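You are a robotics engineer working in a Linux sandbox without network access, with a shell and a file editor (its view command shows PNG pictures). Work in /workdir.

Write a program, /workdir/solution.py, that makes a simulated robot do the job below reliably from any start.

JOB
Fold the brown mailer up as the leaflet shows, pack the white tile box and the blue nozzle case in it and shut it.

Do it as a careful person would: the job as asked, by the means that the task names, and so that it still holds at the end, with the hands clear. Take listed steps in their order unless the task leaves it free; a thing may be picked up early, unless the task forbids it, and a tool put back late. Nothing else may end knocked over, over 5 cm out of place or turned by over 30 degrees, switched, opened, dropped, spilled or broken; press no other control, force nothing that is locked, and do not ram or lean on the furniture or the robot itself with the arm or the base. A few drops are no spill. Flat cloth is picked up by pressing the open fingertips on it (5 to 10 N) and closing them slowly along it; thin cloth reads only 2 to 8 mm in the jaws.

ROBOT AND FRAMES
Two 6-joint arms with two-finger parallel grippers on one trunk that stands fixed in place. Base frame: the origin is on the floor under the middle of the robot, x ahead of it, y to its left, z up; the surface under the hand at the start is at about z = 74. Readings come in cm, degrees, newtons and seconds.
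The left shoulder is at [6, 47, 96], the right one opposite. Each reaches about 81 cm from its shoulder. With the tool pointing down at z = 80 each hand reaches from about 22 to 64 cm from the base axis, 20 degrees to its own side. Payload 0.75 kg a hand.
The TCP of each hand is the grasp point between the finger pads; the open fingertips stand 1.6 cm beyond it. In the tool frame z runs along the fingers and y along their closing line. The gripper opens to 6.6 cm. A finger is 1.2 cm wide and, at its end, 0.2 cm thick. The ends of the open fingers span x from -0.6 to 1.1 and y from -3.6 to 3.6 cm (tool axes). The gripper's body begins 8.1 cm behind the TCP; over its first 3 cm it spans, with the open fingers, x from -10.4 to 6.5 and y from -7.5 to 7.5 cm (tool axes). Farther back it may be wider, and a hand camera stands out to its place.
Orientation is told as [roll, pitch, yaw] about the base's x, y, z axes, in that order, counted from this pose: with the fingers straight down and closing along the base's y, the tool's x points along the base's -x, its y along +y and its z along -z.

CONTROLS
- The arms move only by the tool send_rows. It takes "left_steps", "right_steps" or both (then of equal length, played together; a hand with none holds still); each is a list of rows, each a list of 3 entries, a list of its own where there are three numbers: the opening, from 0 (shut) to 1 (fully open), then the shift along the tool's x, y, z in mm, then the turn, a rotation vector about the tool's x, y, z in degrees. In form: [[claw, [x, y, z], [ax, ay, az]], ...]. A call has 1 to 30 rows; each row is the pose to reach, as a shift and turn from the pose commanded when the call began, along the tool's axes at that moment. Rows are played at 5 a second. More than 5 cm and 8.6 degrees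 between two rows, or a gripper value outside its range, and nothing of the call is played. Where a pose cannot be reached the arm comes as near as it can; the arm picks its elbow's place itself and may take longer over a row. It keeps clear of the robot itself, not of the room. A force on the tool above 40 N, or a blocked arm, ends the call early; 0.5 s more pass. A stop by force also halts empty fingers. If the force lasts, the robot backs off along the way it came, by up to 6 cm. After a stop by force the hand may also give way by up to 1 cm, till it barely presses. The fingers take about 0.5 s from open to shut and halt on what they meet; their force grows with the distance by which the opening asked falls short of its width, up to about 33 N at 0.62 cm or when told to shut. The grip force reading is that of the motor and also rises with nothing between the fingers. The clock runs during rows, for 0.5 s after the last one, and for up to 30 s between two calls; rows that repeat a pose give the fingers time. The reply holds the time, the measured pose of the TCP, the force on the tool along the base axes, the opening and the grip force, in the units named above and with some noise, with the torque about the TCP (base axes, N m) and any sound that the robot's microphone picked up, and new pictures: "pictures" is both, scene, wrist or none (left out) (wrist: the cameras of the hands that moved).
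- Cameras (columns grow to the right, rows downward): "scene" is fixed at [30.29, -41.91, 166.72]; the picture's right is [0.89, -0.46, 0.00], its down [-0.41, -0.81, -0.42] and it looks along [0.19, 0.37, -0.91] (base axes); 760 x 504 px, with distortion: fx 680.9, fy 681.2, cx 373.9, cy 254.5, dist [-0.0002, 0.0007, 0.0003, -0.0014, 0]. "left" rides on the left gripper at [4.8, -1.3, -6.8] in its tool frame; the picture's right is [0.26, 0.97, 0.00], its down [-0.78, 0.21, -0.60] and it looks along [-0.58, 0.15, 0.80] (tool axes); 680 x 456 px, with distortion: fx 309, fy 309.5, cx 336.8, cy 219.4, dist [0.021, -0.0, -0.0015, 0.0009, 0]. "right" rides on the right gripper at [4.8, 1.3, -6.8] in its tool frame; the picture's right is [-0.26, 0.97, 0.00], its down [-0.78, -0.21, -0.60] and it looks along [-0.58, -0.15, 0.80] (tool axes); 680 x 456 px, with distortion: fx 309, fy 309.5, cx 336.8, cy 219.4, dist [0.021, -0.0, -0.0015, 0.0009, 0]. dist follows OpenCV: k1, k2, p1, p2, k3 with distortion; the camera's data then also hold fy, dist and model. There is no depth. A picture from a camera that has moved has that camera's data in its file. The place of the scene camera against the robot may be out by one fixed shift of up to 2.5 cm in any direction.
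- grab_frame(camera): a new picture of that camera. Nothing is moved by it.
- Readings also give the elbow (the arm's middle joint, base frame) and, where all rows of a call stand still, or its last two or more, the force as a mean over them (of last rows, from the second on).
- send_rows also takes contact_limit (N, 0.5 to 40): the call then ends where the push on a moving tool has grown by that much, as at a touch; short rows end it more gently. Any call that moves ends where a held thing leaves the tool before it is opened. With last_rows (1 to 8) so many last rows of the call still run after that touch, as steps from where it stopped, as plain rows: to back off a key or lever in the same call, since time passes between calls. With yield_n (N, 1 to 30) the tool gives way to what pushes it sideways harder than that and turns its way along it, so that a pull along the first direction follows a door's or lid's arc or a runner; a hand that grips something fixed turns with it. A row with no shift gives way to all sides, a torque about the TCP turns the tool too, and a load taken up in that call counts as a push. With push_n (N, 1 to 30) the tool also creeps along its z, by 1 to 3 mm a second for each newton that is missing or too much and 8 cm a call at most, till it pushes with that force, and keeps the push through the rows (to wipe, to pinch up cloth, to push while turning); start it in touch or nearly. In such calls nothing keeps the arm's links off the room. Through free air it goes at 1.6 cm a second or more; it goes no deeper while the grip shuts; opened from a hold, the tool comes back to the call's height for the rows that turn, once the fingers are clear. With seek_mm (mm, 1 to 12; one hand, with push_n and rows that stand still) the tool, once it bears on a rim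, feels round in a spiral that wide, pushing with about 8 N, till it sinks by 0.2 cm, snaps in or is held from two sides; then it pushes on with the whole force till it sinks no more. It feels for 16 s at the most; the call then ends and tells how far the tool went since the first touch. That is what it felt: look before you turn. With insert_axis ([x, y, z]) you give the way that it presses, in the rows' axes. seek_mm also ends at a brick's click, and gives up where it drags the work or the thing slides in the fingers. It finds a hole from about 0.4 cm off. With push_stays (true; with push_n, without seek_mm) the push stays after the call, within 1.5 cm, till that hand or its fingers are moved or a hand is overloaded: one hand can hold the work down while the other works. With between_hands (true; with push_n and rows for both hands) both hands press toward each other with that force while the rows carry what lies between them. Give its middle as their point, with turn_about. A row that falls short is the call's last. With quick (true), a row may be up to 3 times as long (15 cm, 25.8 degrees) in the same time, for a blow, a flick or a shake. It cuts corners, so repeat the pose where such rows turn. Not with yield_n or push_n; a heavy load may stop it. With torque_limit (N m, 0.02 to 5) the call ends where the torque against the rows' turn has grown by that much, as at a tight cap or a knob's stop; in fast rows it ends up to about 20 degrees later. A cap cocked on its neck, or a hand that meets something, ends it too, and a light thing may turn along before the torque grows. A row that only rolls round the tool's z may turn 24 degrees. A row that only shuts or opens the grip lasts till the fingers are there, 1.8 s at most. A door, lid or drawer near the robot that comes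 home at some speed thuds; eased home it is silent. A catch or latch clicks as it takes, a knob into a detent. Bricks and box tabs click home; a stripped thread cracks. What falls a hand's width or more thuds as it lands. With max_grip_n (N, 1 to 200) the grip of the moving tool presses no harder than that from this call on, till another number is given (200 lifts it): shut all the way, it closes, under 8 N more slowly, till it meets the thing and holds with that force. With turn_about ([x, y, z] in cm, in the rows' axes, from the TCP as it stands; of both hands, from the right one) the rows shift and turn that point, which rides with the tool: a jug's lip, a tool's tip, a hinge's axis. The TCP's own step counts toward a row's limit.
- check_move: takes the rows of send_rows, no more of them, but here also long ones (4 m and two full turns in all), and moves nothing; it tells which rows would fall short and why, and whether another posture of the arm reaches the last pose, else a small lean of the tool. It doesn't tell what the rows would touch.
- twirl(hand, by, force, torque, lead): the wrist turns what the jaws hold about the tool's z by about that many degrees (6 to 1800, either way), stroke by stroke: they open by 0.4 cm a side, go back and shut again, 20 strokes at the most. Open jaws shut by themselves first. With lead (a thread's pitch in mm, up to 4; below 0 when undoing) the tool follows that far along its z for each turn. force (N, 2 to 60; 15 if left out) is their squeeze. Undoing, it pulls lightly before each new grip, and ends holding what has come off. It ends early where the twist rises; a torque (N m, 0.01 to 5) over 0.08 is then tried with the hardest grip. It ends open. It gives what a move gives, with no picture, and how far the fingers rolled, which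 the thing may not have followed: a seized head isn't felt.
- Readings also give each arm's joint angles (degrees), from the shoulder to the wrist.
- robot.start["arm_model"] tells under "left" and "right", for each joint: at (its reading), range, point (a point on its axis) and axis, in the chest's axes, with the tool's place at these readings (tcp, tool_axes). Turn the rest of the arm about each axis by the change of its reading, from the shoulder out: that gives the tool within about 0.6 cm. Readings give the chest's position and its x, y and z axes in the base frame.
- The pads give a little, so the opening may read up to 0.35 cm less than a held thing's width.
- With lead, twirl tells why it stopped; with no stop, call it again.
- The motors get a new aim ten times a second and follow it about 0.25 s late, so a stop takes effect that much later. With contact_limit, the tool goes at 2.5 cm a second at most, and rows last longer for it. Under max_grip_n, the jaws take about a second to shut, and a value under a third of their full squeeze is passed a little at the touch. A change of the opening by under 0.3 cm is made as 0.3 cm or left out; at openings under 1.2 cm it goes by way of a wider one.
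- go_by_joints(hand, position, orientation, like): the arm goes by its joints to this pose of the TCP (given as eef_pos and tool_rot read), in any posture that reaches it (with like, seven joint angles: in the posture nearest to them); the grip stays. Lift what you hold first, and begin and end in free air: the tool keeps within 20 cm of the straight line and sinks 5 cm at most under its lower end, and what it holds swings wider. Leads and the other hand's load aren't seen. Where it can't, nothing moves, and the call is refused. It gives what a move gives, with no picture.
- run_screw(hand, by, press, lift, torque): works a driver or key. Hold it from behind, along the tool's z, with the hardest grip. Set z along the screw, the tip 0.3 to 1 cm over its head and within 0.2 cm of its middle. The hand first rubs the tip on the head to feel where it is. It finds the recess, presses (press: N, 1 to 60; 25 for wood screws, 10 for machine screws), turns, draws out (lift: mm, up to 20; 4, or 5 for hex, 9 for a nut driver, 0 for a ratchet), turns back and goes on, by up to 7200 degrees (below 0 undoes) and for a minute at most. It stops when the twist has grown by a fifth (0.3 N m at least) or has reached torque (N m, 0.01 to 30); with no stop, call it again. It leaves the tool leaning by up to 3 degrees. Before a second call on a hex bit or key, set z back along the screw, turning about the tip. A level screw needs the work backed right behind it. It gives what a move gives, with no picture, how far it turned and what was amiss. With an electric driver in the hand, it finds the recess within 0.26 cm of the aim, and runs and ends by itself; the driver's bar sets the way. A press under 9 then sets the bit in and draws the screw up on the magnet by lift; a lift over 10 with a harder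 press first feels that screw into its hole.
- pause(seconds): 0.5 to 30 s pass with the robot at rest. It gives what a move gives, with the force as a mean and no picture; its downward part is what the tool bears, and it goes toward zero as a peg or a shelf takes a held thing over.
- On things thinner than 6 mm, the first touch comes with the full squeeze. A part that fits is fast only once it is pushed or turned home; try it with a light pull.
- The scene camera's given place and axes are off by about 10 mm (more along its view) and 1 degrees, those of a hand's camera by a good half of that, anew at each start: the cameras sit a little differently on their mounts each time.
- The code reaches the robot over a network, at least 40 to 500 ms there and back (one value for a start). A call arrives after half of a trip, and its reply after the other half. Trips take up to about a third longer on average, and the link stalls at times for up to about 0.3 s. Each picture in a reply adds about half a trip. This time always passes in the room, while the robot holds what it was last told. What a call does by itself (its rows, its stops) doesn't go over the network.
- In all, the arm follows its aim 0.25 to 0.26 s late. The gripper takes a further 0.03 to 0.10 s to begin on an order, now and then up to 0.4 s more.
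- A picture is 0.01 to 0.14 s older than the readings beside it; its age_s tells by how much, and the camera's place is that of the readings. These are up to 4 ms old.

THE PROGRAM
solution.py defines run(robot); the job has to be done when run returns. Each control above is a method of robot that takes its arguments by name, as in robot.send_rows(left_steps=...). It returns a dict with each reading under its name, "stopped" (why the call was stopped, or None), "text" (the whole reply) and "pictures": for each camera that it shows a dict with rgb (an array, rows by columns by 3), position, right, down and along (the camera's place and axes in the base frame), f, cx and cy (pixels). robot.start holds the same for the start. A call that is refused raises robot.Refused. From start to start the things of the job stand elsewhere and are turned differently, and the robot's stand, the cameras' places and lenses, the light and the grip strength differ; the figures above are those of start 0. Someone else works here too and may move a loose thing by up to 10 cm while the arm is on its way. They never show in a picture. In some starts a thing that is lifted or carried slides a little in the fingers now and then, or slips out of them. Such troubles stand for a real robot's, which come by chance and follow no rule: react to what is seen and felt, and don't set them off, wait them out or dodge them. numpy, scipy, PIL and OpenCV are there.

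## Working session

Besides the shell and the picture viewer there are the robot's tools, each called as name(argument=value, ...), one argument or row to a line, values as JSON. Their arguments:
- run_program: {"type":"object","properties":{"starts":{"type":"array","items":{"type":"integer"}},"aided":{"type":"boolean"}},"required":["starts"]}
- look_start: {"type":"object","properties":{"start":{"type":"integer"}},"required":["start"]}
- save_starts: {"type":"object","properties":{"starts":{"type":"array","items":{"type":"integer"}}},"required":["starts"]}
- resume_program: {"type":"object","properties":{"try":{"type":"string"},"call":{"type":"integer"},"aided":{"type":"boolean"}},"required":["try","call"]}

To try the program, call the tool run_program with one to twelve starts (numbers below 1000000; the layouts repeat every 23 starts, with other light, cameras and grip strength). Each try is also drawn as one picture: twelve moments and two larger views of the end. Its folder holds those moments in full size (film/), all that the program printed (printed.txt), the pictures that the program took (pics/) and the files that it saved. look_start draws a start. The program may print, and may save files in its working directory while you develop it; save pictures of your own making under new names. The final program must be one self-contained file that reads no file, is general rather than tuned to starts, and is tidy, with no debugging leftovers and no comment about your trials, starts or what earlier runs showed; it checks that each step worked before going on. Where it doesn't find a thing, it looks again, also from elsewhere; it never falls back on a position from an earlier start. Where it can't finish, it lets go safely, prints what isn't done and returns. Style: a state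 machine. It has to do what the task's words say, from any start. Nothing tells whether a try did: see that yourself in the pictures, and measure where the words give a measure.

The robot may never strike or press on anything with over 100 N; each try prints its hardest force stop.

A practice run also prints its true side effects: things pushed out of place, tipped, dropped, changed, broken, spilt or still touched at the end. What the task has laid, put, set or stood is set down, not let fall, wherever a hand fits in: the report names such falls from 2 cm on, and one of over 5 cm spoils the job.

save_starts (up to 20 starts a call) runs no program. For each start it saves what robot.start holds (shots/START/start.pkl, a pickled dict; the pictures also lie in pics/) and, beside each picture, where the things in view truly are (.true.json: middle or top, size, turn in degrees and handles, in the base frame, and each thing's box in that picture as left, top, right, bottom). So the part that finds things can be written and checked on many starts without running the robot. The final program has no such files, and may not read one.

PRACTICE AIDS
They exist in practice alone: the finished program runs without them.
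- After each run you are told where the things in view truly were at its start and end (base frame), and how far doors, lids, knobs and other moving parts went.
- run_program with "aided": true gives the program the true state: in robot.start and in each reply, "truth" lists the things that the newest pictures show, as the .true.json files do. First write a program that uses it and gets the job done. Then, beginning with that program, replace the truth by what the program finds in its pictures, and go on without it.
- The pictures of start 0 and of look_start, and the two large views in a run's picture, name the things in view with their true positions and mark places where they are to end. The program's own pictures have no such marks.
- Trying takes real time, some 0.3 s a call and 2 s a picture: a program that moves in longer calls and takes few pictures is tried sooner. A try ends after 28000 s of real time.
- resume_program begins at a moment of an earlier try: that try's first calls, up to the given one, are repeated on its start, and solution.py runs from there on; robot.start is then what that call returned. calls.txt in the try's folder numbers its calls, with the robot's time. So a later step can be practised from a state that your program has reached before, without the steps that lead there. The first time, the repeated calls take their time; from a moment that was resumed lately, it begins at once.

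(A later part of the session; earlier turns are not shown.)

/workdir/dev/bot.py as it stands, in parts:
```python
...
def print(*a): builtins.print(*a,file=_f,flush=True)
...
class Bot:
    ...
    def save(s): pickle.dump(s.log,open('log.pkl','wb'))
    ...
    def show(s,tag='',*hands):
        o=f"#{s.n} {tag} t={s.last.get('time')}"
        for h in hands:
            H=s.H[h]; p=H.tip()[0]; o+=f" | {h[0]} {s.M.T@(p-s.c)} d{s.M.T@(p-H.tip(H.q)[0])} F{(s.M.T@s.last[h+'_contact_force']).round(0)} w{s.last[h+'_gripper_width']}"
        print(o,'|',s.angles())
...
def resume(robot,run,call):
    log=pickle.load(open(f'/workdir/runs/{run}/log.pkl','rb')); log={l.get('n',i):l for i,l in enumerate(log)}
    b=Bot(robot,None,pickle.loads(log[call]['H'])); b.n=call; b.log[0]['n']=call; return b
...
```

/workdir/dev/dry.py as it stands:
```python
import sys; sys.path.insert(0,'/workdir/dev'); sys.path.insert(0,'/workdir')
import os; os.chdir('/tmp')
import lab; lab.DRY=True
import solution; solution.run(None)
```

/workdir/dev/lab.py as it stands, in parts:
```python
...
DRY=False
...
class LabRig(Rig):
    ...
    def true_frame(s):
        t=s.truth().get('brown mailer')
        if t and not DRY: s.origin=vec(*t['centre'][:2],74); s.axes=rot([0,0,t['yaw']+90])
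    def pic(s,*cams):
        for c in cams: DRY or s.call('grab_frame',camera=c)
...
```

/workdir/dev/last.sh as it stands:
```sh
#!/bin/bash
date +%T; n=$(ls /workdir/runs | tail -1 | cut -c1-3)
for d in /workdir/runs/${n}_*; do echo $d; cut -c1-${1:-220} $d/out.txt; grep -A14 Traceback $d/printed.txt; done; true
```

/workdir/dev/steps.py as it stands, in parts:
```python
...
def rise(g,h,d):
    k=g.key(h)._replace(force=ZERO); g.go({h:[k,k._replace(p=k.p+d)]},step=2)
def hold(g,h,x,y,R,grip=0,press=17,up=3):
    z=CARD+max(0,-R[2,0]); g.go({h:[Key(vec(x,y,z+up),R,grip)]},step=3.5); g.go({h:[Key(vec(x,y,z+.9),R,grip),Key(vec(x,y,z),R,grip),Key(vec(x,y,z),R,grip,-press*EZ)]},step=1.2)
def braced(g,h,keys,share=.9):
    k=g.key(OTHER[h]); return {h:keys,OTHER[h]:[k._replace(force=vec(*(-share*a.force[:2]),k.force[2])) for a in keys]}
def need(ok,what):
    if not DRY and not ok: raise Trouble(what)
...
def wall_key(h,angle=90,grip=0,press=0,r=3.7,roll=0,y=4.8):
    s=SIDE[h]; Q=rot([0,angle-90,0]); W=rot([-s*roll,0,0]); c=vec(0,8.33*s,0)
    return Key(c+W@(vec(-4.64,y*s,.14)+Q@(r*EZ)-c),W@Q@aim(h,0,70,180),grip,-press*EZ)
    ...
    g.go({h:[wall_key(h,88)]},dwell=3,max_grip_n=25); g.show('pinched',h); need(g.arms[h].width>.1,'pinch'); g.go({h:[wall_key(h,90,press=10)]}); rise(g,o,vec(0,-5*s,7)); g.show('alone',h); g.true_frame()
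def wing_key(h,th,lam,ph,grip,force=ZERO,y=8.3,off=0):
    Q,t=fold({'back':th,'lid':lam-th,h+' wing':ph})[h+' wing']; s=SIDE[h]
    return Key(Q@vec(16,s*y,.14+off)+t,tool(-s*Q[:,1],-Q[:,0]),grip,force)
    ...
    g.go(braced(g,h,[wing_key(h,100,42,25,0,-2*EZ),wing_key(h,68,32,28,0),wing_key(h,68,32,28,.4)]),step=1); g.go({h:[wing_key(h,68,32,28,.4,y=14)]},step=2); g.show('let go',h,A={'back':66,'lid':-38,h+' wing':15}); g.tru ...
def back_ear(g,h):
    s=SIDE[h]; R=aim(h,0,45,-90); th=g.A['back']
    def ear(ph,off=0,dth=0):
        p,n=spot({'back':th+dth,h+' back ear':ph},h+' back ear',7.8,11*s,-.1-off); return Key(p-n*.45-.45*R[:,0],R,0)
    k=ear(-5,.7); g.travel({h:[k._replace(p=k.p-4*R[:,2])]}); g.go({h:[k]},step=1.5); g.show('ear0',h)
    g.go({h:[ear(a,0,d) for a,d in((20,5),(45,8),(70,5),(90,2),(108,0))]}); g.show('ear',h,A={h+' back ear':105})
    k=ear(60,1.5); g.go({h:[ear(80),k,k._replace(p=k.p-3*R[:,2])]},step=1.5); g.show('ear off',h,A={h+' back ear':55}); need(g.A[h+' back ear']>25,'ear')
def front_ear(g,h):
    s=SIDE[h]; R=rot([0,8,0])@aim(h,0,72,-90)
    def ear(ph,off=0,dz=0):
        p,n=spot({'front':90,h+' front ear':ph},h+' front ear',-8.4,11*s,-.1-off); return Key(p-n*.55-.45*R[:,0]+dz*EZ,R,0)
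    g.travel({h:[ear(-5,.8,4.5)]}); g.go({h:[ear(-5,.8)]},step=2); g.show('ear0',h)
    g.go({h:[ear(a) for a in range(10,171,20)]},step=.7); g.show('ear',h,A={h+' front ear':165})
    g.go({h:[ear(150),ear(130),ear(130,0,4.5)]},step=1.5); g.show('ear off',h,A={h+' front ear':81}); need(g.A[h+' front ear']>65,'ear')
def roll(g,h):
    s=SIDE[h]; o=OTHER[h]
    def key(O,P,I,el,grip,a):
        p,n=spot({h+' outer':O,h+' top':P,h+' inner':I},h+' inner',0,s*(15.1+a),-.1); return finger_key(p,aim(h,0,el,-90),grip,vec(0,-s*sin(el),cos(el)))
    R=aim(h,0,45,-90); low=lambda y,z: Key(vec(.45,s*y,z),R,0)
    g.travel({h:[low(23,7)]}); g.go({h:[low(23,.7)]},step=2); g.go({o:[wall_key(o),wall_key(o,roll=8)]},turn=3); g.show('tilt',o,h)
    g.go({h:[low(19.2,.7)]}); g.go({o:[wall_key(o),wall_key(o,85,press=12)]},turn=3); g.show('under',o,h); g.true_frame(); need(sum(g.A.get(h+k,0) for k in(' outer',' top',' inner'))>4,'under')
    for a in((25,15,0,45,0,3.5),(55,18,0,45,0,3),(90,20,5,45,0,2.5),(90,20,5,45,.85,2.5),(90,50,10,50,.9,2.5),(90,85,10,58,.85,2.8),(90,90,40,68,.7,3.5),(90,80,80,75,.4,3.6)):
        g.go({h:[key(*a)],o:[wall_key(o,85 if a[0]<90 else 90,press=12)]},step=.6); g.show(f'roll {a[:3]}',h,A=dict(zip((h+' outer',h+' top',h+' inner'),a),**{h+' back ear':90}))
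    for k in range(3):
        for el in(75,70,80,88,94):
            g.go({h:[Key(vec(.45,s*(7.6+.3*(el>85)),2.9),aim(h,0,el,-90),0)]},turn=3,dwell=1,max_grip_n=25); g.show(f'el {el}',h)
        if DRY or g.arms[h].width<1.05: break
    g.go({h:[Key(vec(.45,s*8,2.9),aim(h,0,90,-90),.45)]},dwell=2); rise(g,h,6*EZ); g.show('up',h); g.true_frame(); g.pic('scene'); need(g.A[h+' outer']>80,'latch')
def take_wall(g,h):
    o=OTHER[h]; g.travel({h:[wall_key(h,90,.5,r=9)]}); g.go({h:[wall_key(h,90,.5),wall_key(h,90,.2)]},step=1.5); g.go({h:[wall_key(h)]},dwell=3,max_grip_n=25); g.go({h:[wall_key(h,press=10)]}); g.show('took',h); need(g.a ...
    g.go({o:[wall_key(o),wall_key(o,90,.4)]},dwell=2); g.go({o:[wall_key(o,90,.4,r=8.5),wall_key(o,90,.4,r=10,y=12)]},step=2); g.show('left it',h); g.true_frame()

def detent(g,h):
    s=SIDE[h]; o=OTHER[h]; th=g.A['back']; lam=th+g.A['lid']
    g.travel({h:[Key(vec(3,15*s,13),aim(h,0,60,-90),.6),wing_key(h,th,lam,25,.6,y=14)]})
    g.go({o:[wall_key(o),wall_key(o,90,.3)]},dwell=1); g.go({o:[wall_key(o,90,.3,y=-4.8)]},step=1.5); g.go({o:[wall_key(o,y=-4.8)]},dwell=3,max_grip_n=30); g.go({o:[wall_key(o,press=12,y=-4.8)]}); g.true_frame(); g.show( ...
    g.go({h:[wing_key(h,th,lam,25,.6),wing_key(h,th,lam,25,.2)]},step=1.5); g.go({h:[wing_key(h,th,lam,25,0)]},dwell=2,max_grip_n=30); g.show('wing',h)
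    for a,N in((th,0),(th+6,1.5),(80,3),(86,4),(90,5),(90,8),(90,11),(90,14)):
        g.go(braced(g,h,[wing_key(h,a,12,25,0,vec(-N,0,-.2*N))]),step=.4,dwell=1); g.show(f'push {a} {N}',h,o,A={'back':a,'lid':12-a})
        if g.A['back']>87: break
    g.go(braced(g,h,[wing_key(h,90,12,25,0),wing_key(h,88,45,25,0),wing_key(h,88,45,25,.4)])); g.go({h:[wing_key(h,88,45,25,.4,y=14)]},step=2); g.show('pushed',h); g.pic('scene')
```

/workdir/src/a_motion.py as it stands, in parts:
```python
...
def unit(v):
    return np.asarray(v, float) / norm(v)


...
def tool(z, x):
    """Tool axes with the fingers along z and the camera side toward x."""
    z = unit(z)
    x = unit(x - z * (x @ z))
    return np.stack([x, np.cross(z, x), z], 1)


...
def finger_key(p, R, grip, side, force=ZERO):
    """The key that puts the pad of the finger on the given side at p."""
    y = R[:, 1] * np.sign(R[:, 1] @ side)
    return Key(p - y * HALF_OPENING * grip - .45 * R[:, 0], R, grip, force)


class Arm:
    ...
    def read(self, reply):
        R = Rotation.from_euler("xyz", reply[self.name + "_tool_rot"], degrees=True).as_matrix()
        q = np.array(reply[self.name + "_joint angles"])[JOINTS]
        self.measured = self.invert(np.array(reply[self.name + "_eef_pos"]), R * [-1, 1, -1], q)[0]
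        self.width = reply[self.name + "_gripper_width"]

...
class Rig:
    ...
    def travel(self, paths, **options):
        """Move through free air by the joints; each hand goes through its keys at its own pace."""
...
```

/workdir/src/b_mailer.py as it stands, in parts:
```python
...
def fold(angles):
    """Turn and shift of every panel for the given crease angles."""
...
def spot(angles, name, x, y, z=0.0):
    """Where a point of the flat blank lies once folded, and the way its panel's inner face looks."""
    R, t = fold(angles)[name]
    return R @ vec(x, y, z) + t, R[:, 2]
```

```bash
cd /workdir; python3 - <<'EOF'
s=open('dev/steps.py').read()
a=s.index('def wing_key'); b=s.index('def back_ear')
s=s[:a]+'''def wing_key(h,th,lam,ph,grip,force=ZERO,y=8.3,x=14.3):
    Q,t=fold({'back':th,'lid':lam-th,h+' wing':ph})[h+' wing']; s=SIDE[h]
    return Key(Q@vec(x,s*y,.14)+t,tool(-s*Q[:,1],-Q[:,0]),grip,force)
def wing_grip(g,h,th,lam,ph):
    Q,t=fold({'back':th,'lid':lam-th,h+' wing':ph})[h+' wing']; p=Q.T@(g.at(h)-t); return dict(x=p[0],y=p[1]*SIDE[h])
def follow(g,h,path,marks,limit=4,A=None,brace=True,tries=3):
    push=0
    for u in marks:
        k=path(u); t=unit(path(u+.5).p-path(u-.5).p)
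        for _ in range(tries):
            keys=[k._replace(force=k.force+push*t)]; g.go(braced(g,h,keys) if brace else {h:keys},step=.6); behind=g.lag(h)@t
            g.show(f'follow {u} {push:.1f}',h,A=A and A(u)); push=np.clip(push+1.2*behind,-2,limit)
            if behind<.7: break
    return behind<1
def under_wing(g,h):
    o=OTHER[h]; s=SIDE[h]; R=wing_key(h,0,0,42,0).R; low=lambda y,z: finger_key(vec(15,s*y,z),R,.5,-EZ)
    g.travel({h:[low(14.5,5),low(14,.7)]}); g.go({o:[wall_key(o),wall_key(o,roll=10)]},turn=3); g.show('tilt',o,h)
    g.go({h:[low(10.3,.7)]}); g.go({o:[wall_key(o),wall_key(o,press=14)]},turn=3); g.show('under',o,h); g.true_frame()
def back_up(g,h):
    o=OTHER[h]; s=SIDE[h]
    g.go({h:[wing_key(h,6,6,38,.4)]}); g.go({h:[wing_key(h,6,6,38,0)]},dwell=2,max_grip_n=33); g.show('wing',h,A={'back':8,h+' wing':38}); need(g.arms[h].width>.1,'wing')
    at=wing_grip(g,h,4,4,38); print(at); lam=lambda t: np.interp(t,(0,25,45,70,122),(0,22,30,35,42)); ph=lambda t: np.interp(t,(6,45,122),(38,30,26))
    def path(t):
        f=-np.interp(t,(6,20),(0,2))*vec(cos(t),0,sin(t))+np.interp(t,(6,25,60,90,122),(0,.8,2.2,3.2,4))*vec(-sin(t),0,cos(t))
        return wing_key(h,t,lam(t),ph(t),0,f,**at)
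    follow(g,h,path,(20,35,50,65,80,95,110,122),A=lambda t:{'back':t,'lid':lam(t)-t,h+' wing':ph(t)}); g.pic('scene')
    g.go(braced(g,h,[wing_key(h,95,35,25,0,-2*EZ,**at),wing_key(h,66,27,25,0,**at),wing_key(h,66,27,25,.4,**at)]),step=1); g.go({h:[wing_key(h,66,27,25,.4,y=14)]},step=2); g.show('let go',h,A={'back':64,'lid':-40,h+' wing':15}); g.true_frame(); need(g.A['back']>50,'back')
'''+s[b:]
s=s.replace("""    for a,N in((th,0),(th+6,1.5),(80,3),(86,4),(90,5),(90,8),(90,11),(90,14)):
        g.go(braced(g,h,[wing_key(h,a,12,25,0,vec(-N,0,-.2*N))])""","""    at=wing_grip(g,h,th,lam,25)
    for a,N in((th,0),(th+6,1.5),(80,3),(86,4),(90,5),(90,8),(90,11),(90,14)):
        g.go(braced(g,h,[wing_key(h,a,12,25,0,vec(-N,0,-.2*N),**at)])""")
open('dev/steps.py','w').write(s)
EOF
cat > solution.py <<'EOF'
import sys; sys.path.insert(0,'/workdir/dev')
from steps import *
def run(robot):
    g=resume(robot,'036_start11',22); g.true_frame()
    try: body(g)
    except Trouble as e: print('TROUBLE',e); g.pic('scene')
    finally: g.save()
def body(g):
    back_up(g,'left'); back_ear(g,'left'); front_ear(g,'left'); roll(g,'left')
    take_wall(g,'left'); back_ear(g,'right'); front_ear(g,'right'); roll(g,'right')
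    detent(g,'right')
EOF
python3 dev/dry.py | cut -c1-220 | head -18;python3 dev/dry.py | cut -c1-220 | tail -9
```

```text
wing t=3 apart=17.0 | l [14.2  8.1  1.8] q[ 26  49  88  86  42 -41] tip+/lW=0.1 tip-/lW=-0.5 f+/lW=0.1 f-/lW=-0.6
{'x': np.float64(14.270564791874826), 'y': np.float64(8.507363590531364)}
follow 20 0.0 t=5 apart=15.9 | l [13.5  8.3  4. ] q[ 27  44  97 102  39 -66] tip+/lW=-0.1 tip-/lW=-0.1 f+/lW=-0.1 f-/lW=-0.1
follow 35 0.0 t=6 apart=15.3 | l [12.5  8.3  5.8] q[ 28  41 104 115  41 -84] tip+/lW=-0.1 tip-/lW=-0.1 f+/lW=-0.1 f-/lW=-0.1
follow 50 0.0 t=8 apart=15.1 | l [11.3  8.3  7.2] q[ 28  39 108 122  44 -95] tip+/lW=-0.1 tip-/lW=-0.1 f+/lW=-0.1 f-/lW=-0.1
follow 65 0.0 t=9 apart=14.9 | l [9.8 8.3 8.2] q[  30   36  112  127   45 -101] tip+/lW=-0.1 tip-/lW=-0.1 f+/lW=-0.1 f-/lW=-0.1
follow 80 0.0 t=11 apart=14.2 | l [8.2 8.4 8.7] q[  31   35  116  131   47 -107] tip+/lW=-0.1 tip-/lW=-0.1 f+/lW=-0.1 f-/lW=-0.1
follow 95 0.0 t=12 apart=13.2 | l [6.5 8.4 8.9] q[  32   34  120  136   49 -113] tip+/lW=-0.1 tip-/lW=-0.1 f+/lW=-0.1 f-/lW=-0.1
follow 110 0.0 t=13 apart=12.4 | l [4.9 8.4 8.6] q[  34   34  123  140   52 -119] tip+/lW=-0.1 tip-/lW=-0.1 f+/lW=-0.1 f-/lW=-0.1
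follow 122 0.0 t=15 apart=12.1 | l [3.6 8.4 8.1] q[  35   34  125  143   54 -123] tip+/lW=-0.1 tip-/lW=-0.1 f+/lW=-0.1 f-/lW=-0.1
let go t=19 apart=17.1 | l [ 9.  13.4  9.9] q[ 21  32 117 114  53 -91] 
ear0 t=22 apart=15.2 | l [ 8.  10.9  2.3] q[ 28  40 102  80  39 -34] tip+/lBE=0.5 tip-/lBE=0.3 f+/lBE=0.2 f-/lBE=-0.1
ear t=25 apart=11.2 | l [3.7 7.7 4.3] q[ 35  34 107  84  34 -33] tip+/lBE=0.3 tip-/lBE=0.1
ear off t=27 apart=17.4 | l [ 5.1 13.5  5.8] q[ 27  30 113  80  39 -36] 
ear0 t=31 apart=8.0 | l [-6.  10.9  3.8] q[ 47  26 110  33  38  27] tip+/lFE=0.5 tip-/lFE=0.5 f+/lFE=0.4 f-/lFE=0.2
ear t=35 apart=2.8 | l [-2.9  5.2  3.8] q[49 35 93 29 44 34] tip+/lFE=-0.1 tip-/lFE=-0.1 f+/F=0.5 f+/lFE=-0.0 f-/lFE=-0.0
ear off t=37 apart=6.3 | l [-1.4  6.7  8.3] q[46 30 92 27 51 35] 
tilt t=42 apart=27.8 | r [-4.6 -5.4  4.3] q[ 51  29 108  42  25 102] tip+/F=-0.1 tip-/F=-0.2 f+/F=-0.1 f+/rFE=0.3 f-/F=-0.2 f-/rFE=0.3 | l [ 0.4 23.   0.7] q[ 15  31 130  93  42 -65] 
up t=139 apart=4.0 | r [ 0.4 -8.   8.9] q[52 35 80  0 63 49] 
moved t=149 apart=9.6 | l [-4.6 -4.8  3.8] q[ 59  44  76  17  42 142] tip+/F=-0.2 tip-/F=-0.1 f+/F=-0.2 f-/F=-0.1
wing t=152 apart=8.0 | r [10.4 -8.2  7.5] q[ 28  42 103 107  49 -82] tip+/rW=0.3 tip-/rW=0.1 f-/rW=0.2
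push 64 0 t=153 apart=8.3 | r [10.7 -8.2  6.8] q[ 27  44  97  98  51 -63] tip+/rW=0.3 tip-/rW=0.1 f-/rW=0.2 | l [-4.6 -4.8  3.8] q[ 59  44  76  17  42 142] tip+/F=-0.2 tip-/F=-0.1 f+/F=-0.2 f-/F=-0.1
push 70 1.5 t=155 apart=7.9 | r [10.1 -8.2  7.1] q[ 27  43  99  98  51 -64] tip+/rW=0.3 tip-/rW=0.1 f-/rW=0.2 | l [-4.6 -4.8  3.8] q[ 59  44  76  17  42 142] tip+/F=-0.2 tip-/F=-0.1 f+/F=-0.2 f-/F=-0.1
push 80 3 t=156 apart=7.3 | r [ 9.1 -8.2  7.3] q[ 27  42 102 100  51 -66] tip+/rW=0.3 tip-/rW=0.1 f-/rW=0.2 | l [-4.6 -4.8  3.8] q[ 59  44  76  17  42 142] tip+/F=-0.2 tip-/F=-0.1 f+/F=-0.2 f-/F=-0.1
push 86 4 t=158 apart=7.0 | r [ 8.4 -8.2  7.4] q[ 28  41 103 101  51 -67] tip+/rW=0.3 tip-/rW=0.1 f-/rW=0.2 | l [-4.6 -4.8  3.8] q[ 59  44  76  17  42 142] tip+/F=-0.2 tip-/F=-0.1 f+/F=-0.2 f-/F=-0.1
push 90 5 t=159 apart=6.8 | r [ 8.  -8.2  7.4] q[ 28  41 104 101  51 -68] tip+/rW=0.3 tip-/rW=0.1 f-/rW=0.2 | l [-4.6 -4.8  3.8] q[ 59  44  76  17  42 142] tip+/F=-0.2 tip-/F=-0.1 f+/F=-0.2 f-/F=-0.1
pushed t=163 apart=7.5 | r [  5.3 -13.4  10.8] q[  26   31  125  123   57 -120] 
```

resume_program(
  try="036_start11",
  call=22,
  aided=true,
)

```text
start 11: the program ran to its end; ended at 167 s after 56 calls; force stops 0; side effects: lab mailer front is still touched; picture: runs/037_start11/film.png
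truly, at the start (base frame, cm): brown mailer middle [32.0, 5.1, 74.1], turned -94.0 degrees; white tile box middle [40.5, 28.8, 74.8], turned -66.0 degrees; brown mailer inside top [32.4, 5.1, 74.3], turned -94.0 degrees; blue nozzle case middle [42.2, -24.0, 74.9], turned -121.0 degrees; brown mailer right inner wall middle [30.8, -13.0, 74.1], turned to -0.0 degrees (shut 90.0, open 0.0); brown mailer right wall top middle [31.0, -9.7, 74.1], turned to -0.0 degrees (shut 90.0, open 0.0); brown mailer left inner wall middle [33.2, 23.1, 74.1], turned to -0.0 degrees (shut 90.0, open 0.0); brown mailer right outer wall middle [31.2, -6.3, 74.1], turned to -0.0 degrees (shut 90.0, open 0.0); brown mailer right back ear middle [38.9, -5.4, 74.1], turned to 0.0 degrees (shut 90.0, open 0.0); brown mailer left wall top middle [33.0, 19.8, 74.1], turned to -0.0 degrees (shut 90.0, open 0.0); brown mailer left back ear middle [40.2, 14.6, 74.1], turned to 0.0 degrees (shut 90.0, open 0.0); brown mailer left outer wall middle [32.8, 16.5, 74.1], turned to -0.0 degrees (shut 90.0, open 0.0); brown mailer right front ear middle [23.8, -4.4, 74.1], turned to -0.0 degrees (shut 90.0, open 0.0); brown mailer left lid wing middle [47.8, 13.5, 74.1], turned to 0.0 degrees (shut 90.0, open 0.0); brown mailer right lid wing middle [46.5, -5.3, 74.1], turned to 0.0 degrees (shut 90.0, open 0.0); brown mailer back wall middle [39.7, 4.6, 74.1], turned to -0.0 degrees (shut 90.0, open 0.0)
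truly, at the end (base frame, cm): brown mailer middle [36.1, -1.6, 74.2], turned -88.0 degrees; white tile box middle [40.5, 28.8, 74.8], turned -66.0 degrees; brown mailer inside top [36.5, -1.6, 74.3], turned -88.0 degrees; blue nozzle case middle [42.6, -24.4, 74.9], turned -126.0 degrees; brown mailer left inner wall middle [35.8, 6.0, 77.5], turned to 104.2 degrees (shut 90.0, open 0.0); brown mailer left outer wall middle [35.8, 6.7, 77.2], turned to 89.7 degrees (shut 90.0, open 0.0); brown mailer front wall middle [31.3, -1.8, 77.2], turned to 88.7 degrees (shut 90.0, open 0.0); brown mailer right lid wing middle [46.3, -10.7, 82.3], turned to 0.7 degrees (shut 90.0, open 0.0); brown mailer right back ear middle [41.1, -11.4, 77.1], turned to 20.3 degrees (shut 90.0, open 0.0); brown mailer left back ear middle [39.3, 6.5, 77.5], turned to 89.3 degrees (shut 90.0, open 0.0); brown mailer right wall top middle [36.5, -16.4, 74.2], turned to 1.2 degrees (shut 90.0, open 0.0); brown mailer right outer wall middle [36.4, -13.0, 74.2], turned to 0.8 degrees (shut 90.0, open 0.0); brown mailer right inner wall middle [36.6, -19.7, 74.4], turned to 0.2 degrees (shut 90.0, open 0.0); brown mailer back wall middle [41.5, -1.5, 77.1], turned to 75.0 degrees (shut 90.0, open 0.0); brown mailer right front ear middle [31.6, -11.8, 77.0], turned to -1.4 degrees (shut 90.0, open 0.0); brown mailer lid middle [46.1, -1.3, 82.4], turned to -44.1 degrees (shut 90.0, open 0.0)
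truly, parts that move: brown mailer right inner wall turns from 90 (shut) to 0 (open) degrees: -0 at the start, -0 to 0.2 on the way, 0.2 at the end; brown mailer right wall top turns from 90 (shut) to 0 (open) degrees: -0 at the start, -0 to 3.3 on the way, 1.2 at the end; brown mailer left inner wall turns from 90 (shut) to 0 (open) degrees: -0 at the start, -0 to 109.7 on the way, 104.2 at the end; brown mailer right outer wall turns from 90 (shut) to 0 (open) degrees: -0 at the start, -0 to 3.4 on the way, 0.8 at the end; brown mailer right back ear turns from 90 (shut) to 0 (open) degrees: 0 at the start, -3.3 to 42.8 on the way, 20.3 at the end; brown mailer left wall top turns from 90 (shut) to 0 (open) degrees: -0 at the start, -0 to 80.7 on the way, 74.9 at the end; brown mailer left back ear turns from 90 (shut) to 0 (open) degrees: 0 at the start, -3.3 to 90.1 on the way, 89.3 at the end; brown mailer left outer wall turns from 90 (shut) to 0 (open) degrees: -0 at the start, -0 to 90.4 on the way, 89.7 at the end
```

```bash
cd /workdir; dev/last.sh 230
```

```text
12:08:40
/workdir/runs/037_start11
#24 wing t=61.1 |l[14.6  8.6  1.6] d[ 0.4  0.5 -0.2] F[10 -3 -2] w0.2 |box[36.1, -0.1] 2 F=88 L=3 lW=38
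{'x': np.float64(14.660986814783827), 'y': np.float64(8.759536092283811)}
#25 follow 20 0.0 t=63.0 |l[14.   8.8  4.1] d[ 0.2  0.3 -0.2] F[14 -5 -8] w0.2 |box[36.0, -0.1] 2 t5 F=94 B=6 L=3 lW=35
#26 follow 35 0.3 t=64.8 |l[13.2  8.9  6.2] d[0.4 0.4 0.1] F[14 -4 -7] w0.2 |box[35.9, -0.1] 2 t10 lO=2 rO=2 F=100 B=8 L=6 lW=32
#27 follow 50 0.5 t=66.5 |l[12.2  9.3  7.8] d[0.7 0.7 0.3] F[15 -3 -6] w0.2 |box[35.6, 0.0] 3 t15 lO=3 rO=3 F=106 B=10 L=5 lW=29
#28 follow 65 0.8 t=68.1 |l[11.1  9.6  9. ] d[1.1 1.1 0.5] F[16  0 -4] w0.2 |box[35.3, 0.1] 5 t18 lO=2 rO=3 F=110 B=12 L=5 lW=28
#29 follow 65 1.7 t=69.3 |l[11.   9.6  9.1] d[1.  1.1 0.6] F[16 -1 -2] w0.2 |box[35.3, 0.1] 5 t19 lO=2 rO=3 F=111 B=12 L=5 lW=28
#30 follow 80 2.4 t=70.8 |l[ 9.8 10.2  9.6] d[1.4 1.6 0.5] F[19  2 -1] w0.2 |box[35.0, 0.2] 7 t18 lO=2 rO=3 rFE=-2 F=112 B=17 L=6 lW=26
#31 follow 80 3.9 t=71.9 |l[ 9.6 10.2  9.6] d[1.2 1.6 0.6] F[16  6  1] w0.2 |box[35.0, 0.2] 7 t16 lO=2 rO=3 rFE=-2 F=112 B=22 L=3 lW=27
#32 follow 80 4.0 t=73.0 |l[ 9.4 10.1  9.6] d[1.  1.6 0.5] F[12  9  1] w0.2 |box[35.1, 0.2] 7 t14 lO=2 rO=3 rFE=-2 F=110 B=29 lW=27
#33 follow 95 4.0 t=74.6 |l[6.9 9.7 9.2] d[ 0.1  1.1 -0. ] F[15  8  2] w0.2 |box[35.4, 0.2] 6 F=96 B=74 L=-27 lW=26
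#34 follow 110 4.0 t=76.1 |l[5.2 9.6 9.4] d[0.1 1.  0.5] F[11 11 12] w0.2 |box[35.4, 0.1] 6 F=96 B=90 L=-40 lW=23
#35 follow 122 4.0 t=77.6 |l[2.1 8.7 7.3] d[-1.8  0.1 -1.1] F[ 6  7 12] w0.2 |box[36.1, -0.4] 4 F=96 B=137 L=-91 lW=23
#38 let go t=82.7 |l[ 9.1 13.4  9.9] d[ 0.1  0.1 -0. ] F[ 8 -4 -9] w2.69 |box[36.5, -0.6] 2 F=89 B=67 L=-44? lW=17
#40 ear0 t=86.2 |l[ 8.1 10.8  2.6] d[ 0.2 -0.   0.2] F[-8  5  4] w0.0 |box[36.5, -0.6] 2 F=89 B=67 L=-44 lW=17
#41 ear t=89.7 |l[4.4 8.4 4.3] d[0.9 0.6 0.1] F[-6  8  4] w0.0 |box[36.5, -0.6] 2 lBE=88 F=89 B=84 L=-44 lW=16
#42 ear off t=91.9 |l[ 5.  13.5  5.7] d[ 0. -0. -0.] F[ 9 -6 -8] w0.0 |box[36.5, -0.6] 2 lBE=44 F=88 B=67 L=-44? lW=16
#44 ear0 t=95.3 |l[-6.  11.   3.9] d[0.1 0.1 0.1] F[ 2 -1  4] w0.0 |box[36.5, -0.5] 2 lBE=44 F=88 B=67 L=-44? lW=16?
#45 ear t=100.1 |l[-2.3  5.6  3.9] d[0.6 0.4 0.1] F[1 0 1] w0.0 |box[36.5, -0.5] 2 lFE=156 lBE=44 F=88 B=67 L=-44 lW=16
#46 ear off t=102.1 |l[-1.   7.   8.4] d[0.3 0.3 0.1] F[ 0 -1 -8] w0.0 |box[36.5, -0.5] 2 lFE=81 lBE=44 F=88 B=67 L=-44 lW=16
#49 tilt t=108.1 |r[-4.8 -5.1  4.8] d[-0.1  0.3  0.5] F[ 6  9 -2] w0.23 |l[ 1.  22.8  1.2] d[ 0.5 -0.2  0.5] F[-3  1  5] w0.0 |box[36.3, -0.7] 3 t6 rO=3 rP=3 lFE=80 lBE=44 F=89 B=66 L=-44? lW=16?
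#51 under t=112.1 |r[-5.  -5.   3.9] d[-0.1 -0.2  0.1] F[7 9 7] w0.2 |l[ 0.8 19.3  0.8] d[0.3 0.1 0.1] F[-5  5  5] w0.0 |box[36.6, -1.2] 2 lO=8 lP=7 lI=6 lFE=80 lBE=44 F=83 B=65 L=-44? lW=16
#52 roll (25, 15, 0) t=115.0 |l[ 0.8 17.4  5.4] d[0.4 0.2 0.2] F[ 0  2 -8] w0.0 |box[36.4, -1.7] 2 lO=26 lP=12 lI=11 lFE=80 lBE=44 F=83 B=64 L=-44? lW=16
#53 roll (55, 18, 0) t=117.7 |l[ 0.9 13.2  8.8] d[0.4 0.1 0.2] F[ 0  2 -5] w0.0 |box[36.4, -1.7] 2 lO=52 lP=10 lI=9 lFE=81 lBE=62 F=83 B=51 L=-44? lW=16
#54 roll (90, 20, 5) t=120.7 |l[0.9 7.6 9.4] d[0.4 0.3 0.2] F[-6  8  3] w0.0 |box[36.4, -1.7] 2 lO=88 lP=8 lI=6 lFE=89 lBE=88 F=90 B=50 L=-44? lW=16
#55 roll (90, 20, 5) t=122.7 |l[0.5 9.5 7.3] d[0.1 0.3 0.1] F[1 0 5] w5.58 |box[36.4, -1.7] 2 lO=90 lP=6 lI=5 lFE=90 lBE=89 F=90 B=50 L=-44? lW=16
#56 roll (90, 50, 10) t=124.2 |l[1.  8.2 6.5] d[0.5 0.2 0.2] F[-6  7  6] w5.89 |box[36.4, -1.7] 2 lO=90 lP=33 lI=12 lFE=90 lBE=90 F=90 B=50 L=-44? lW=16
#57 roll (90, 85, 10) t=126.3 |l[1.1 7.3 5.1] d[0.6 0.1 0.3] F[-6  7  4] w5.58 |box[36.4, -1.7] 2 lO=90 lP=74 lI=13 lFE=90 lBE=90 F=90 B=50 L=-44 lW=16
#58 roll (90, 90, 40) t=127.8 |l[0.9 6.9 3.8] d[ 0.5 -0.1  0.5] F[-6  7  3] w4.6 |box[36.4, -1.7] 2 lO=90 lP=76 lI=51 lFE=89 lBE=89 F=90 B=50 L=-44 lW=16
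#59 roll (90, 80, 80) t=129.2 |l[0.8 7.3 3.2] d[ 0.4 -0.2  0.5] F[-6  6  5] w2.65 |box[36.4, -1.7] 2 lO=88 lP=81 lI=77 lFE=89 lBE=89 F=90 B=51 L=-44 lW=16
#60 el 75 t=130.5 |l[0.7 7.3 3.2] d[ 0.3 -0.3  0.3] F[  8 -13   0] w1.52 |box[36.4, -1.7] 3 lO=89 lP=79 lI=90 lFE=89 lBE=90 F=90 B=51 L=-44 lW=16
#61 el 70 t=132.0 |l[0.6 7.4 3.2] d[ 0.2 -0.2  0.3] F[ 10 -15   0] w1.64 |box[36.3, -1.6] 3 lO=89 lP=68 lI=102 lFE=89 lBE=89 F=90 B=51 L=-44 lW=16
#62 el 80 t=133.9 |l[0.6 7.5 3.2] d[ 0.2 -0.1  0.3] F[-9 10  5] w1.25 |box[36.3, -1.6] 3 lO=89 lP=73 lI=100 lFE=89 lBE=89 F=90 B=51 L=-44 lW=16
#63 el 88 t=135.7 |l[0.6 7.7 3.2] d[ 0.2 -0.2  0.3] F[-5  6  7] w0.86 |box[36.3, -1.6] 3 lO=90 lP=70 lI=110 lFE=89 lBE=89 F=90 B=51 L=-44 lW=16
#64 el 94 t=137.4 |l[0.6 7.7 3.2] d[ 0.2 -0.2  0.3] F[-10  12   5] w0.86 |box[36.3, -1.6] 3 lO=90 lP=77 lI=103 lFE=90 lBE=90 F=90 B=51 L=-44 lW=16
#66 up t=140.6 |l[0.5 8.1 8.8] d[ 0.1  0.1 -0.1] F[ 1 -1 -7] w2.96 |box[36.3, -1.6] 3 lO=90 lP=75 lI=104 lFE=89 lBE=89 F=90 B=51 L=-44? lW=16
#71 took t=150.8 |l[-4.5  5.2  3.7] d[ 0.1  0.4 -0.2] F[ 0  0 14] w0.2 |box[36.3, -1.5] 4 lO=90 lP=75 lI=104 lFE=89? lBE=89 F=90 B=52 L=-44? lW=16
#73 left it t=155.3 |l[-4.7  5.2  3.7] d[-0.   0.4 -0.2] F[-1 -1 15] w0.2 |box[36.3, -1.5] 4 lO=90 lP=75 lI=104 lFE=89? lBE=89 F=88 B=52 L=-44 lW=16
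#75 ear0 t=160.4 |r[  8.8 -11.1   1.9] d[ 0.4 -0.2  0.3] F[-7 -6  6] w0.0 |box[36.3, -1.5] 3 lO=90 lP=75 lI=104 lFE=89? lBE=89 F=88 B=52 L=-44 lW=16?
#76 ear t=164.0 |r[ 6.  -9.   4.5] d[ 1.4 -1.3  0. ] F[ -6 -10   4] w0.0 |box[36.3, -1.5] 4 t2 lO=90 lP=75 lI=104 lFE=89? lBE=89 rBE=43 F=90 B=75 L=-44 lW=16?
#77 ear off t=166.2 |r[  5.9 -13.5   5.8] d[ 0.1 -0.   0.1] F[10  5 -9] w0.0 |box[36.1, -1.6] 2 lO=90 lP=75 lI=104 lFE=89? lBE=89 rBE=20 F=89 B=75 L=-44 lW=16?
TROUBLE ear
```

```bash
cd /workdir; python3 - <<'EOF'
s=open('dev/steps.py').read()
s=s.replace("def wing_key(h,th,lam,ph,grip,force=ZERO,y=8.3,x=14.3)","def wing_key(h,th,lam,ph,grip,force=ZERO,y=8.2,x=13.8)")
a=s.index('def back_up'); b=s.index('def front_ear')
s=s[:a]+'''def back_up(g,h):
    o=OTHER[h]; s=SIDE[h]
    g.go({o:[wall_key(o,100,press=6),wall_key(o,130,press=6)]},dwell=1); g.show('over',o,A={'front':130}); g.go({o:[wall_key(o,90,press=4),wall_key(o,72),wall_key(o,72,.35)]},dwell=1); g.show('back',o,A={'front':69})
    R=rot([0,-16,0])@aim(o,0,65,180); g.go({o:[wall_key(o,72,.35,r=8),Key(vec(-3,0,8),R,0)]},step=2); g.true_frame(); hold(g,o,-1.8,1.5*s,R,up=4); g.show('held',o); g.true_frame()
    g.go({h:[wing_key(h,3,3,38,.4)]}); g.go({h:[wing_key(h,3,3,38,0)]},dwell=2,max_grip_n=33); g.show('wing',h,A={'back':3,h+' wing':38}); need(g.arms[h].width>.1,'wing')
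    at=wing_grip(g,h,1,3,38); print(at); lam=lambda t: np.interp(t,(0,25,45,70,135),(0,24,34,36,42)); ph=lambda t: np.interp(t,(6,45,122),(38,30,26))
    def path(t):
        f=-np.interp(t,(6,30),(0,2.5))*vec(cos(t),0,sin(t))+np.interp(t,(3,15,40,65,135),(0,2,2.5,3.8,3.8))*vec(-sin(t),0,cos(t))
        return wing_key(h,t,lam(t),ph(t),0,f,**at)
    follow(g,h,path,(18,35,50,65,82,99,115,130),A=lambda t:{'back':t,'lid':lam(t)-t,h+' wing':ph(t)}); g.pic('scene')
    g.go(braced(g,h,[wing_key(h,100,38,25,0,-2*EZ,**at),wing_key(h,72,30,25,0,**at),wing_key(h,72,30,25,.4,**at)]),step=1); g.go({h:[wing_key(h,72,30,25,.4,y=14)]},step=2); g.show('let go',h,A={'back':64,'lid':-40,h+' wing':15}); need(g.A['back']>50,'back')
    rise(g,o,7*EZ); g.true_frame()
def grab_wall(g,h):
    a=np.clip(g.A['front'],70,90); g.travel({h:[wall_key(h,a,.5,r=9)]}); g.go({h:[wall_key(h,a,.5),wall_key(h,a,.2)]},step=1.5); g.go({h:[wall_key(h,a)]},dwell=3,max_grip_n=25)
    g.go({h:[wall_key(h,a,press=4),wall_key(h,press=10)]}); g.show('took',h,A={'front':90}); need(g.arms[h].width>.1,'pinch'); g.true_frame()
def leave_wall(g,o):
    g.go({o:[wall_key(o),wall_key(o,90,.4)]},dwell=2); g.go({o:[wall_key(o,90,.4,r=8.5),wall_key(o,90,.4,r=10,y=12)]},step=2); g.show('left it',o); g.true_frame()
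def back_ear(g,h):
    s=SIDE[h]; R=aim(h,0,45,-90); th=g.A['back']; up=max(th+5,80)
    def ear(ph,t,r=3,off=0,N=0):
        p,n=spot({'back':t,h+' back ear':ph},h+' back ear',7.9,(8+r)*s,-.1-off); return Key(p-n*.45-.45*R[:,0],R,0,n*N)
    k=ear(-5,th,off=.7); g.travel({h:[k._replace(p=k.p-4*R[:,2])]}); g.go({h:[k]},step=1.5); g.show('ear0',h)
    g.go({h:[ear(20,up,N=1),ear(50,up,N=1.2),ear(90,up,2.7,N=1.2),ear(130,up-5,3.2,N=1.2)]}); g.show('ear',h,A={h+' back ear':130,'back':up-5})
    k=ear(70,th,off=1.5); g.go({h:[ear(95,th,2.8),k,k._replace(p=k.p-3*R[:,2])]},step=1.5); g.show('ear off',h,A={h+' back ear':65,'back':th}); need(g.A[h+' back ear']>35,'ear')
'''+s[b:]
a=s.index('def take_wall'); b=s.index('def detent'); s=s[:a]+s[b:]
s=s.replace("wall_key(o,85,press=12)]},turn=3)","wall_key(o,87,press=12)]},turn=3)").replace("85 if a[0]<90","87 if a[0]<90")
s=s.replace("for el in(75,70,80,88,94)","for el in(76,85,94)").replace("if DRY or g.arms[h].width<1.05: break","if DRY or g.A[h+' top']>82 or k: break")
open('dev/steps.py','w').write(s)
EOF
cat > solution.py <<'EOF'
import sys; sys.path.insert(0,'/workdir/dev')
from steps import *
def run(robot):
    g=resume(robot,'036_start11',22); g.true_frame()
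    try: body(g)
    except Trouble as e: print('TROUBLE',e); g.pic('scene')
    finally: g.save()
def body(g):
    back_up(g,'left'); grab_wall(g,'right'); back_ear(g,'left'); front_ear(g,'left'); roll(g,'left')
    leave_wall(g,'right'); grab_wall(g,'left'); back_ear(g,'right'); front_ear(g,'right'); roll(g,'right')
    detent(g,'right')
EOF
python3 dev/dry.py | cut -c1-220 | head -19
```

```text
over t=2 apart=14.4 | r [-2.3 -4.8  3. ] q[ 41  55  66  41  79 119] tip+/F=-0.1 tip-/F=-0.1 f+/F=-0.1 f-/F=-0.1
back t=6 apart=22.3 | r [-5.8 -4.8  3.7] q[ 63  28 112 -22  13 165] 
held t=11 apart=15.3 | r [-1.8  1.5  0.3] q[ 60  41  95   1  13 141] f-/F=0.3
wing t=14 apart=12.7 | l [13.8  8.   1.2] q[ 26  50  87  84  43 -38] tip+/lW=-0.1 tip-/lW=-0.2 f+/lW=-0.1 f-/lW=-0.2
{'x': np.float64(13.80374522297955), 'y': np.float64(8.33129516716515)}
follow 18 0.0 t=16 apart=11.6 | l [13.2  8.1  3.6] q[ 27  44  98 103  38 -66] tip+/lW=-0.1 tip-/lW=-0.1 f+/lW=-0.1 f-/lW=-0.1
follow 35 0.0 t=18 apart=10.7 | l [12.   8.2  5.7] q[ 29  41 105 120  41 -91] tip+/lW=-0.1 tip-/lW=-0.1 f+/lW=-0.1 f-/lW=-0.1
follow 50 0.0 t=19 apart=10.5 | l [10.8  8.2  7. ] q[  29   39  110  127   44 -102] tip+/lW=-0.1 tip-/lW=-0.1 f+/lW=-0.1 f-/lW=-0.1
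follow 65 0.0 t=21 apart=10.2 | l [9.4 8.2 7.9] q[  30   37  113  130   45 -105] tip+/lW=-0.1 tip-/lW=-0.1 f+/lW=-0.1 f-/lW=-0.1
follow 82 0.0 t=22 apart=9.3 | l [7.6 8.2 8.5] q[  32   35  117  134   47 -110] tip+/lW=-0.1 tip-/lW=-0.1 f+/lW=-0.1 f-/lW=-0.1
follow 99 0.0 t=24 apart=8.0 | l [5.7 8.2 8.5] q[  33   34  121  138   50 -115] tip+/lW=-0.1 tip-/lW=-0.1 f+/lW=-0.1 f-/lW=-0.1
follow 115 0.0 t=25 apart=7.0 | l [4.1 8.2 8. ] q[  35   34  124  142   53 -120] tip+/lW=-0.1 tip-/lW=-0.1 f+/lW=-0.1 f-/lW=-0.1
follow 130 0.0 t=27 apart=6.6 | l [2.7 8.2 7.2] q[  36   36  126  145   56 -125] tip+/lW=-0.1 tip-/lW=-0.1 f+/lW=-0.1 f-/lW=-0.1
let go t=31 apart=11.9 | l [ 7.7 13.4 10. ] q[ 22  31 121 119  53 -97] 
TROUBLE a pose is out of the right arm's reach
```

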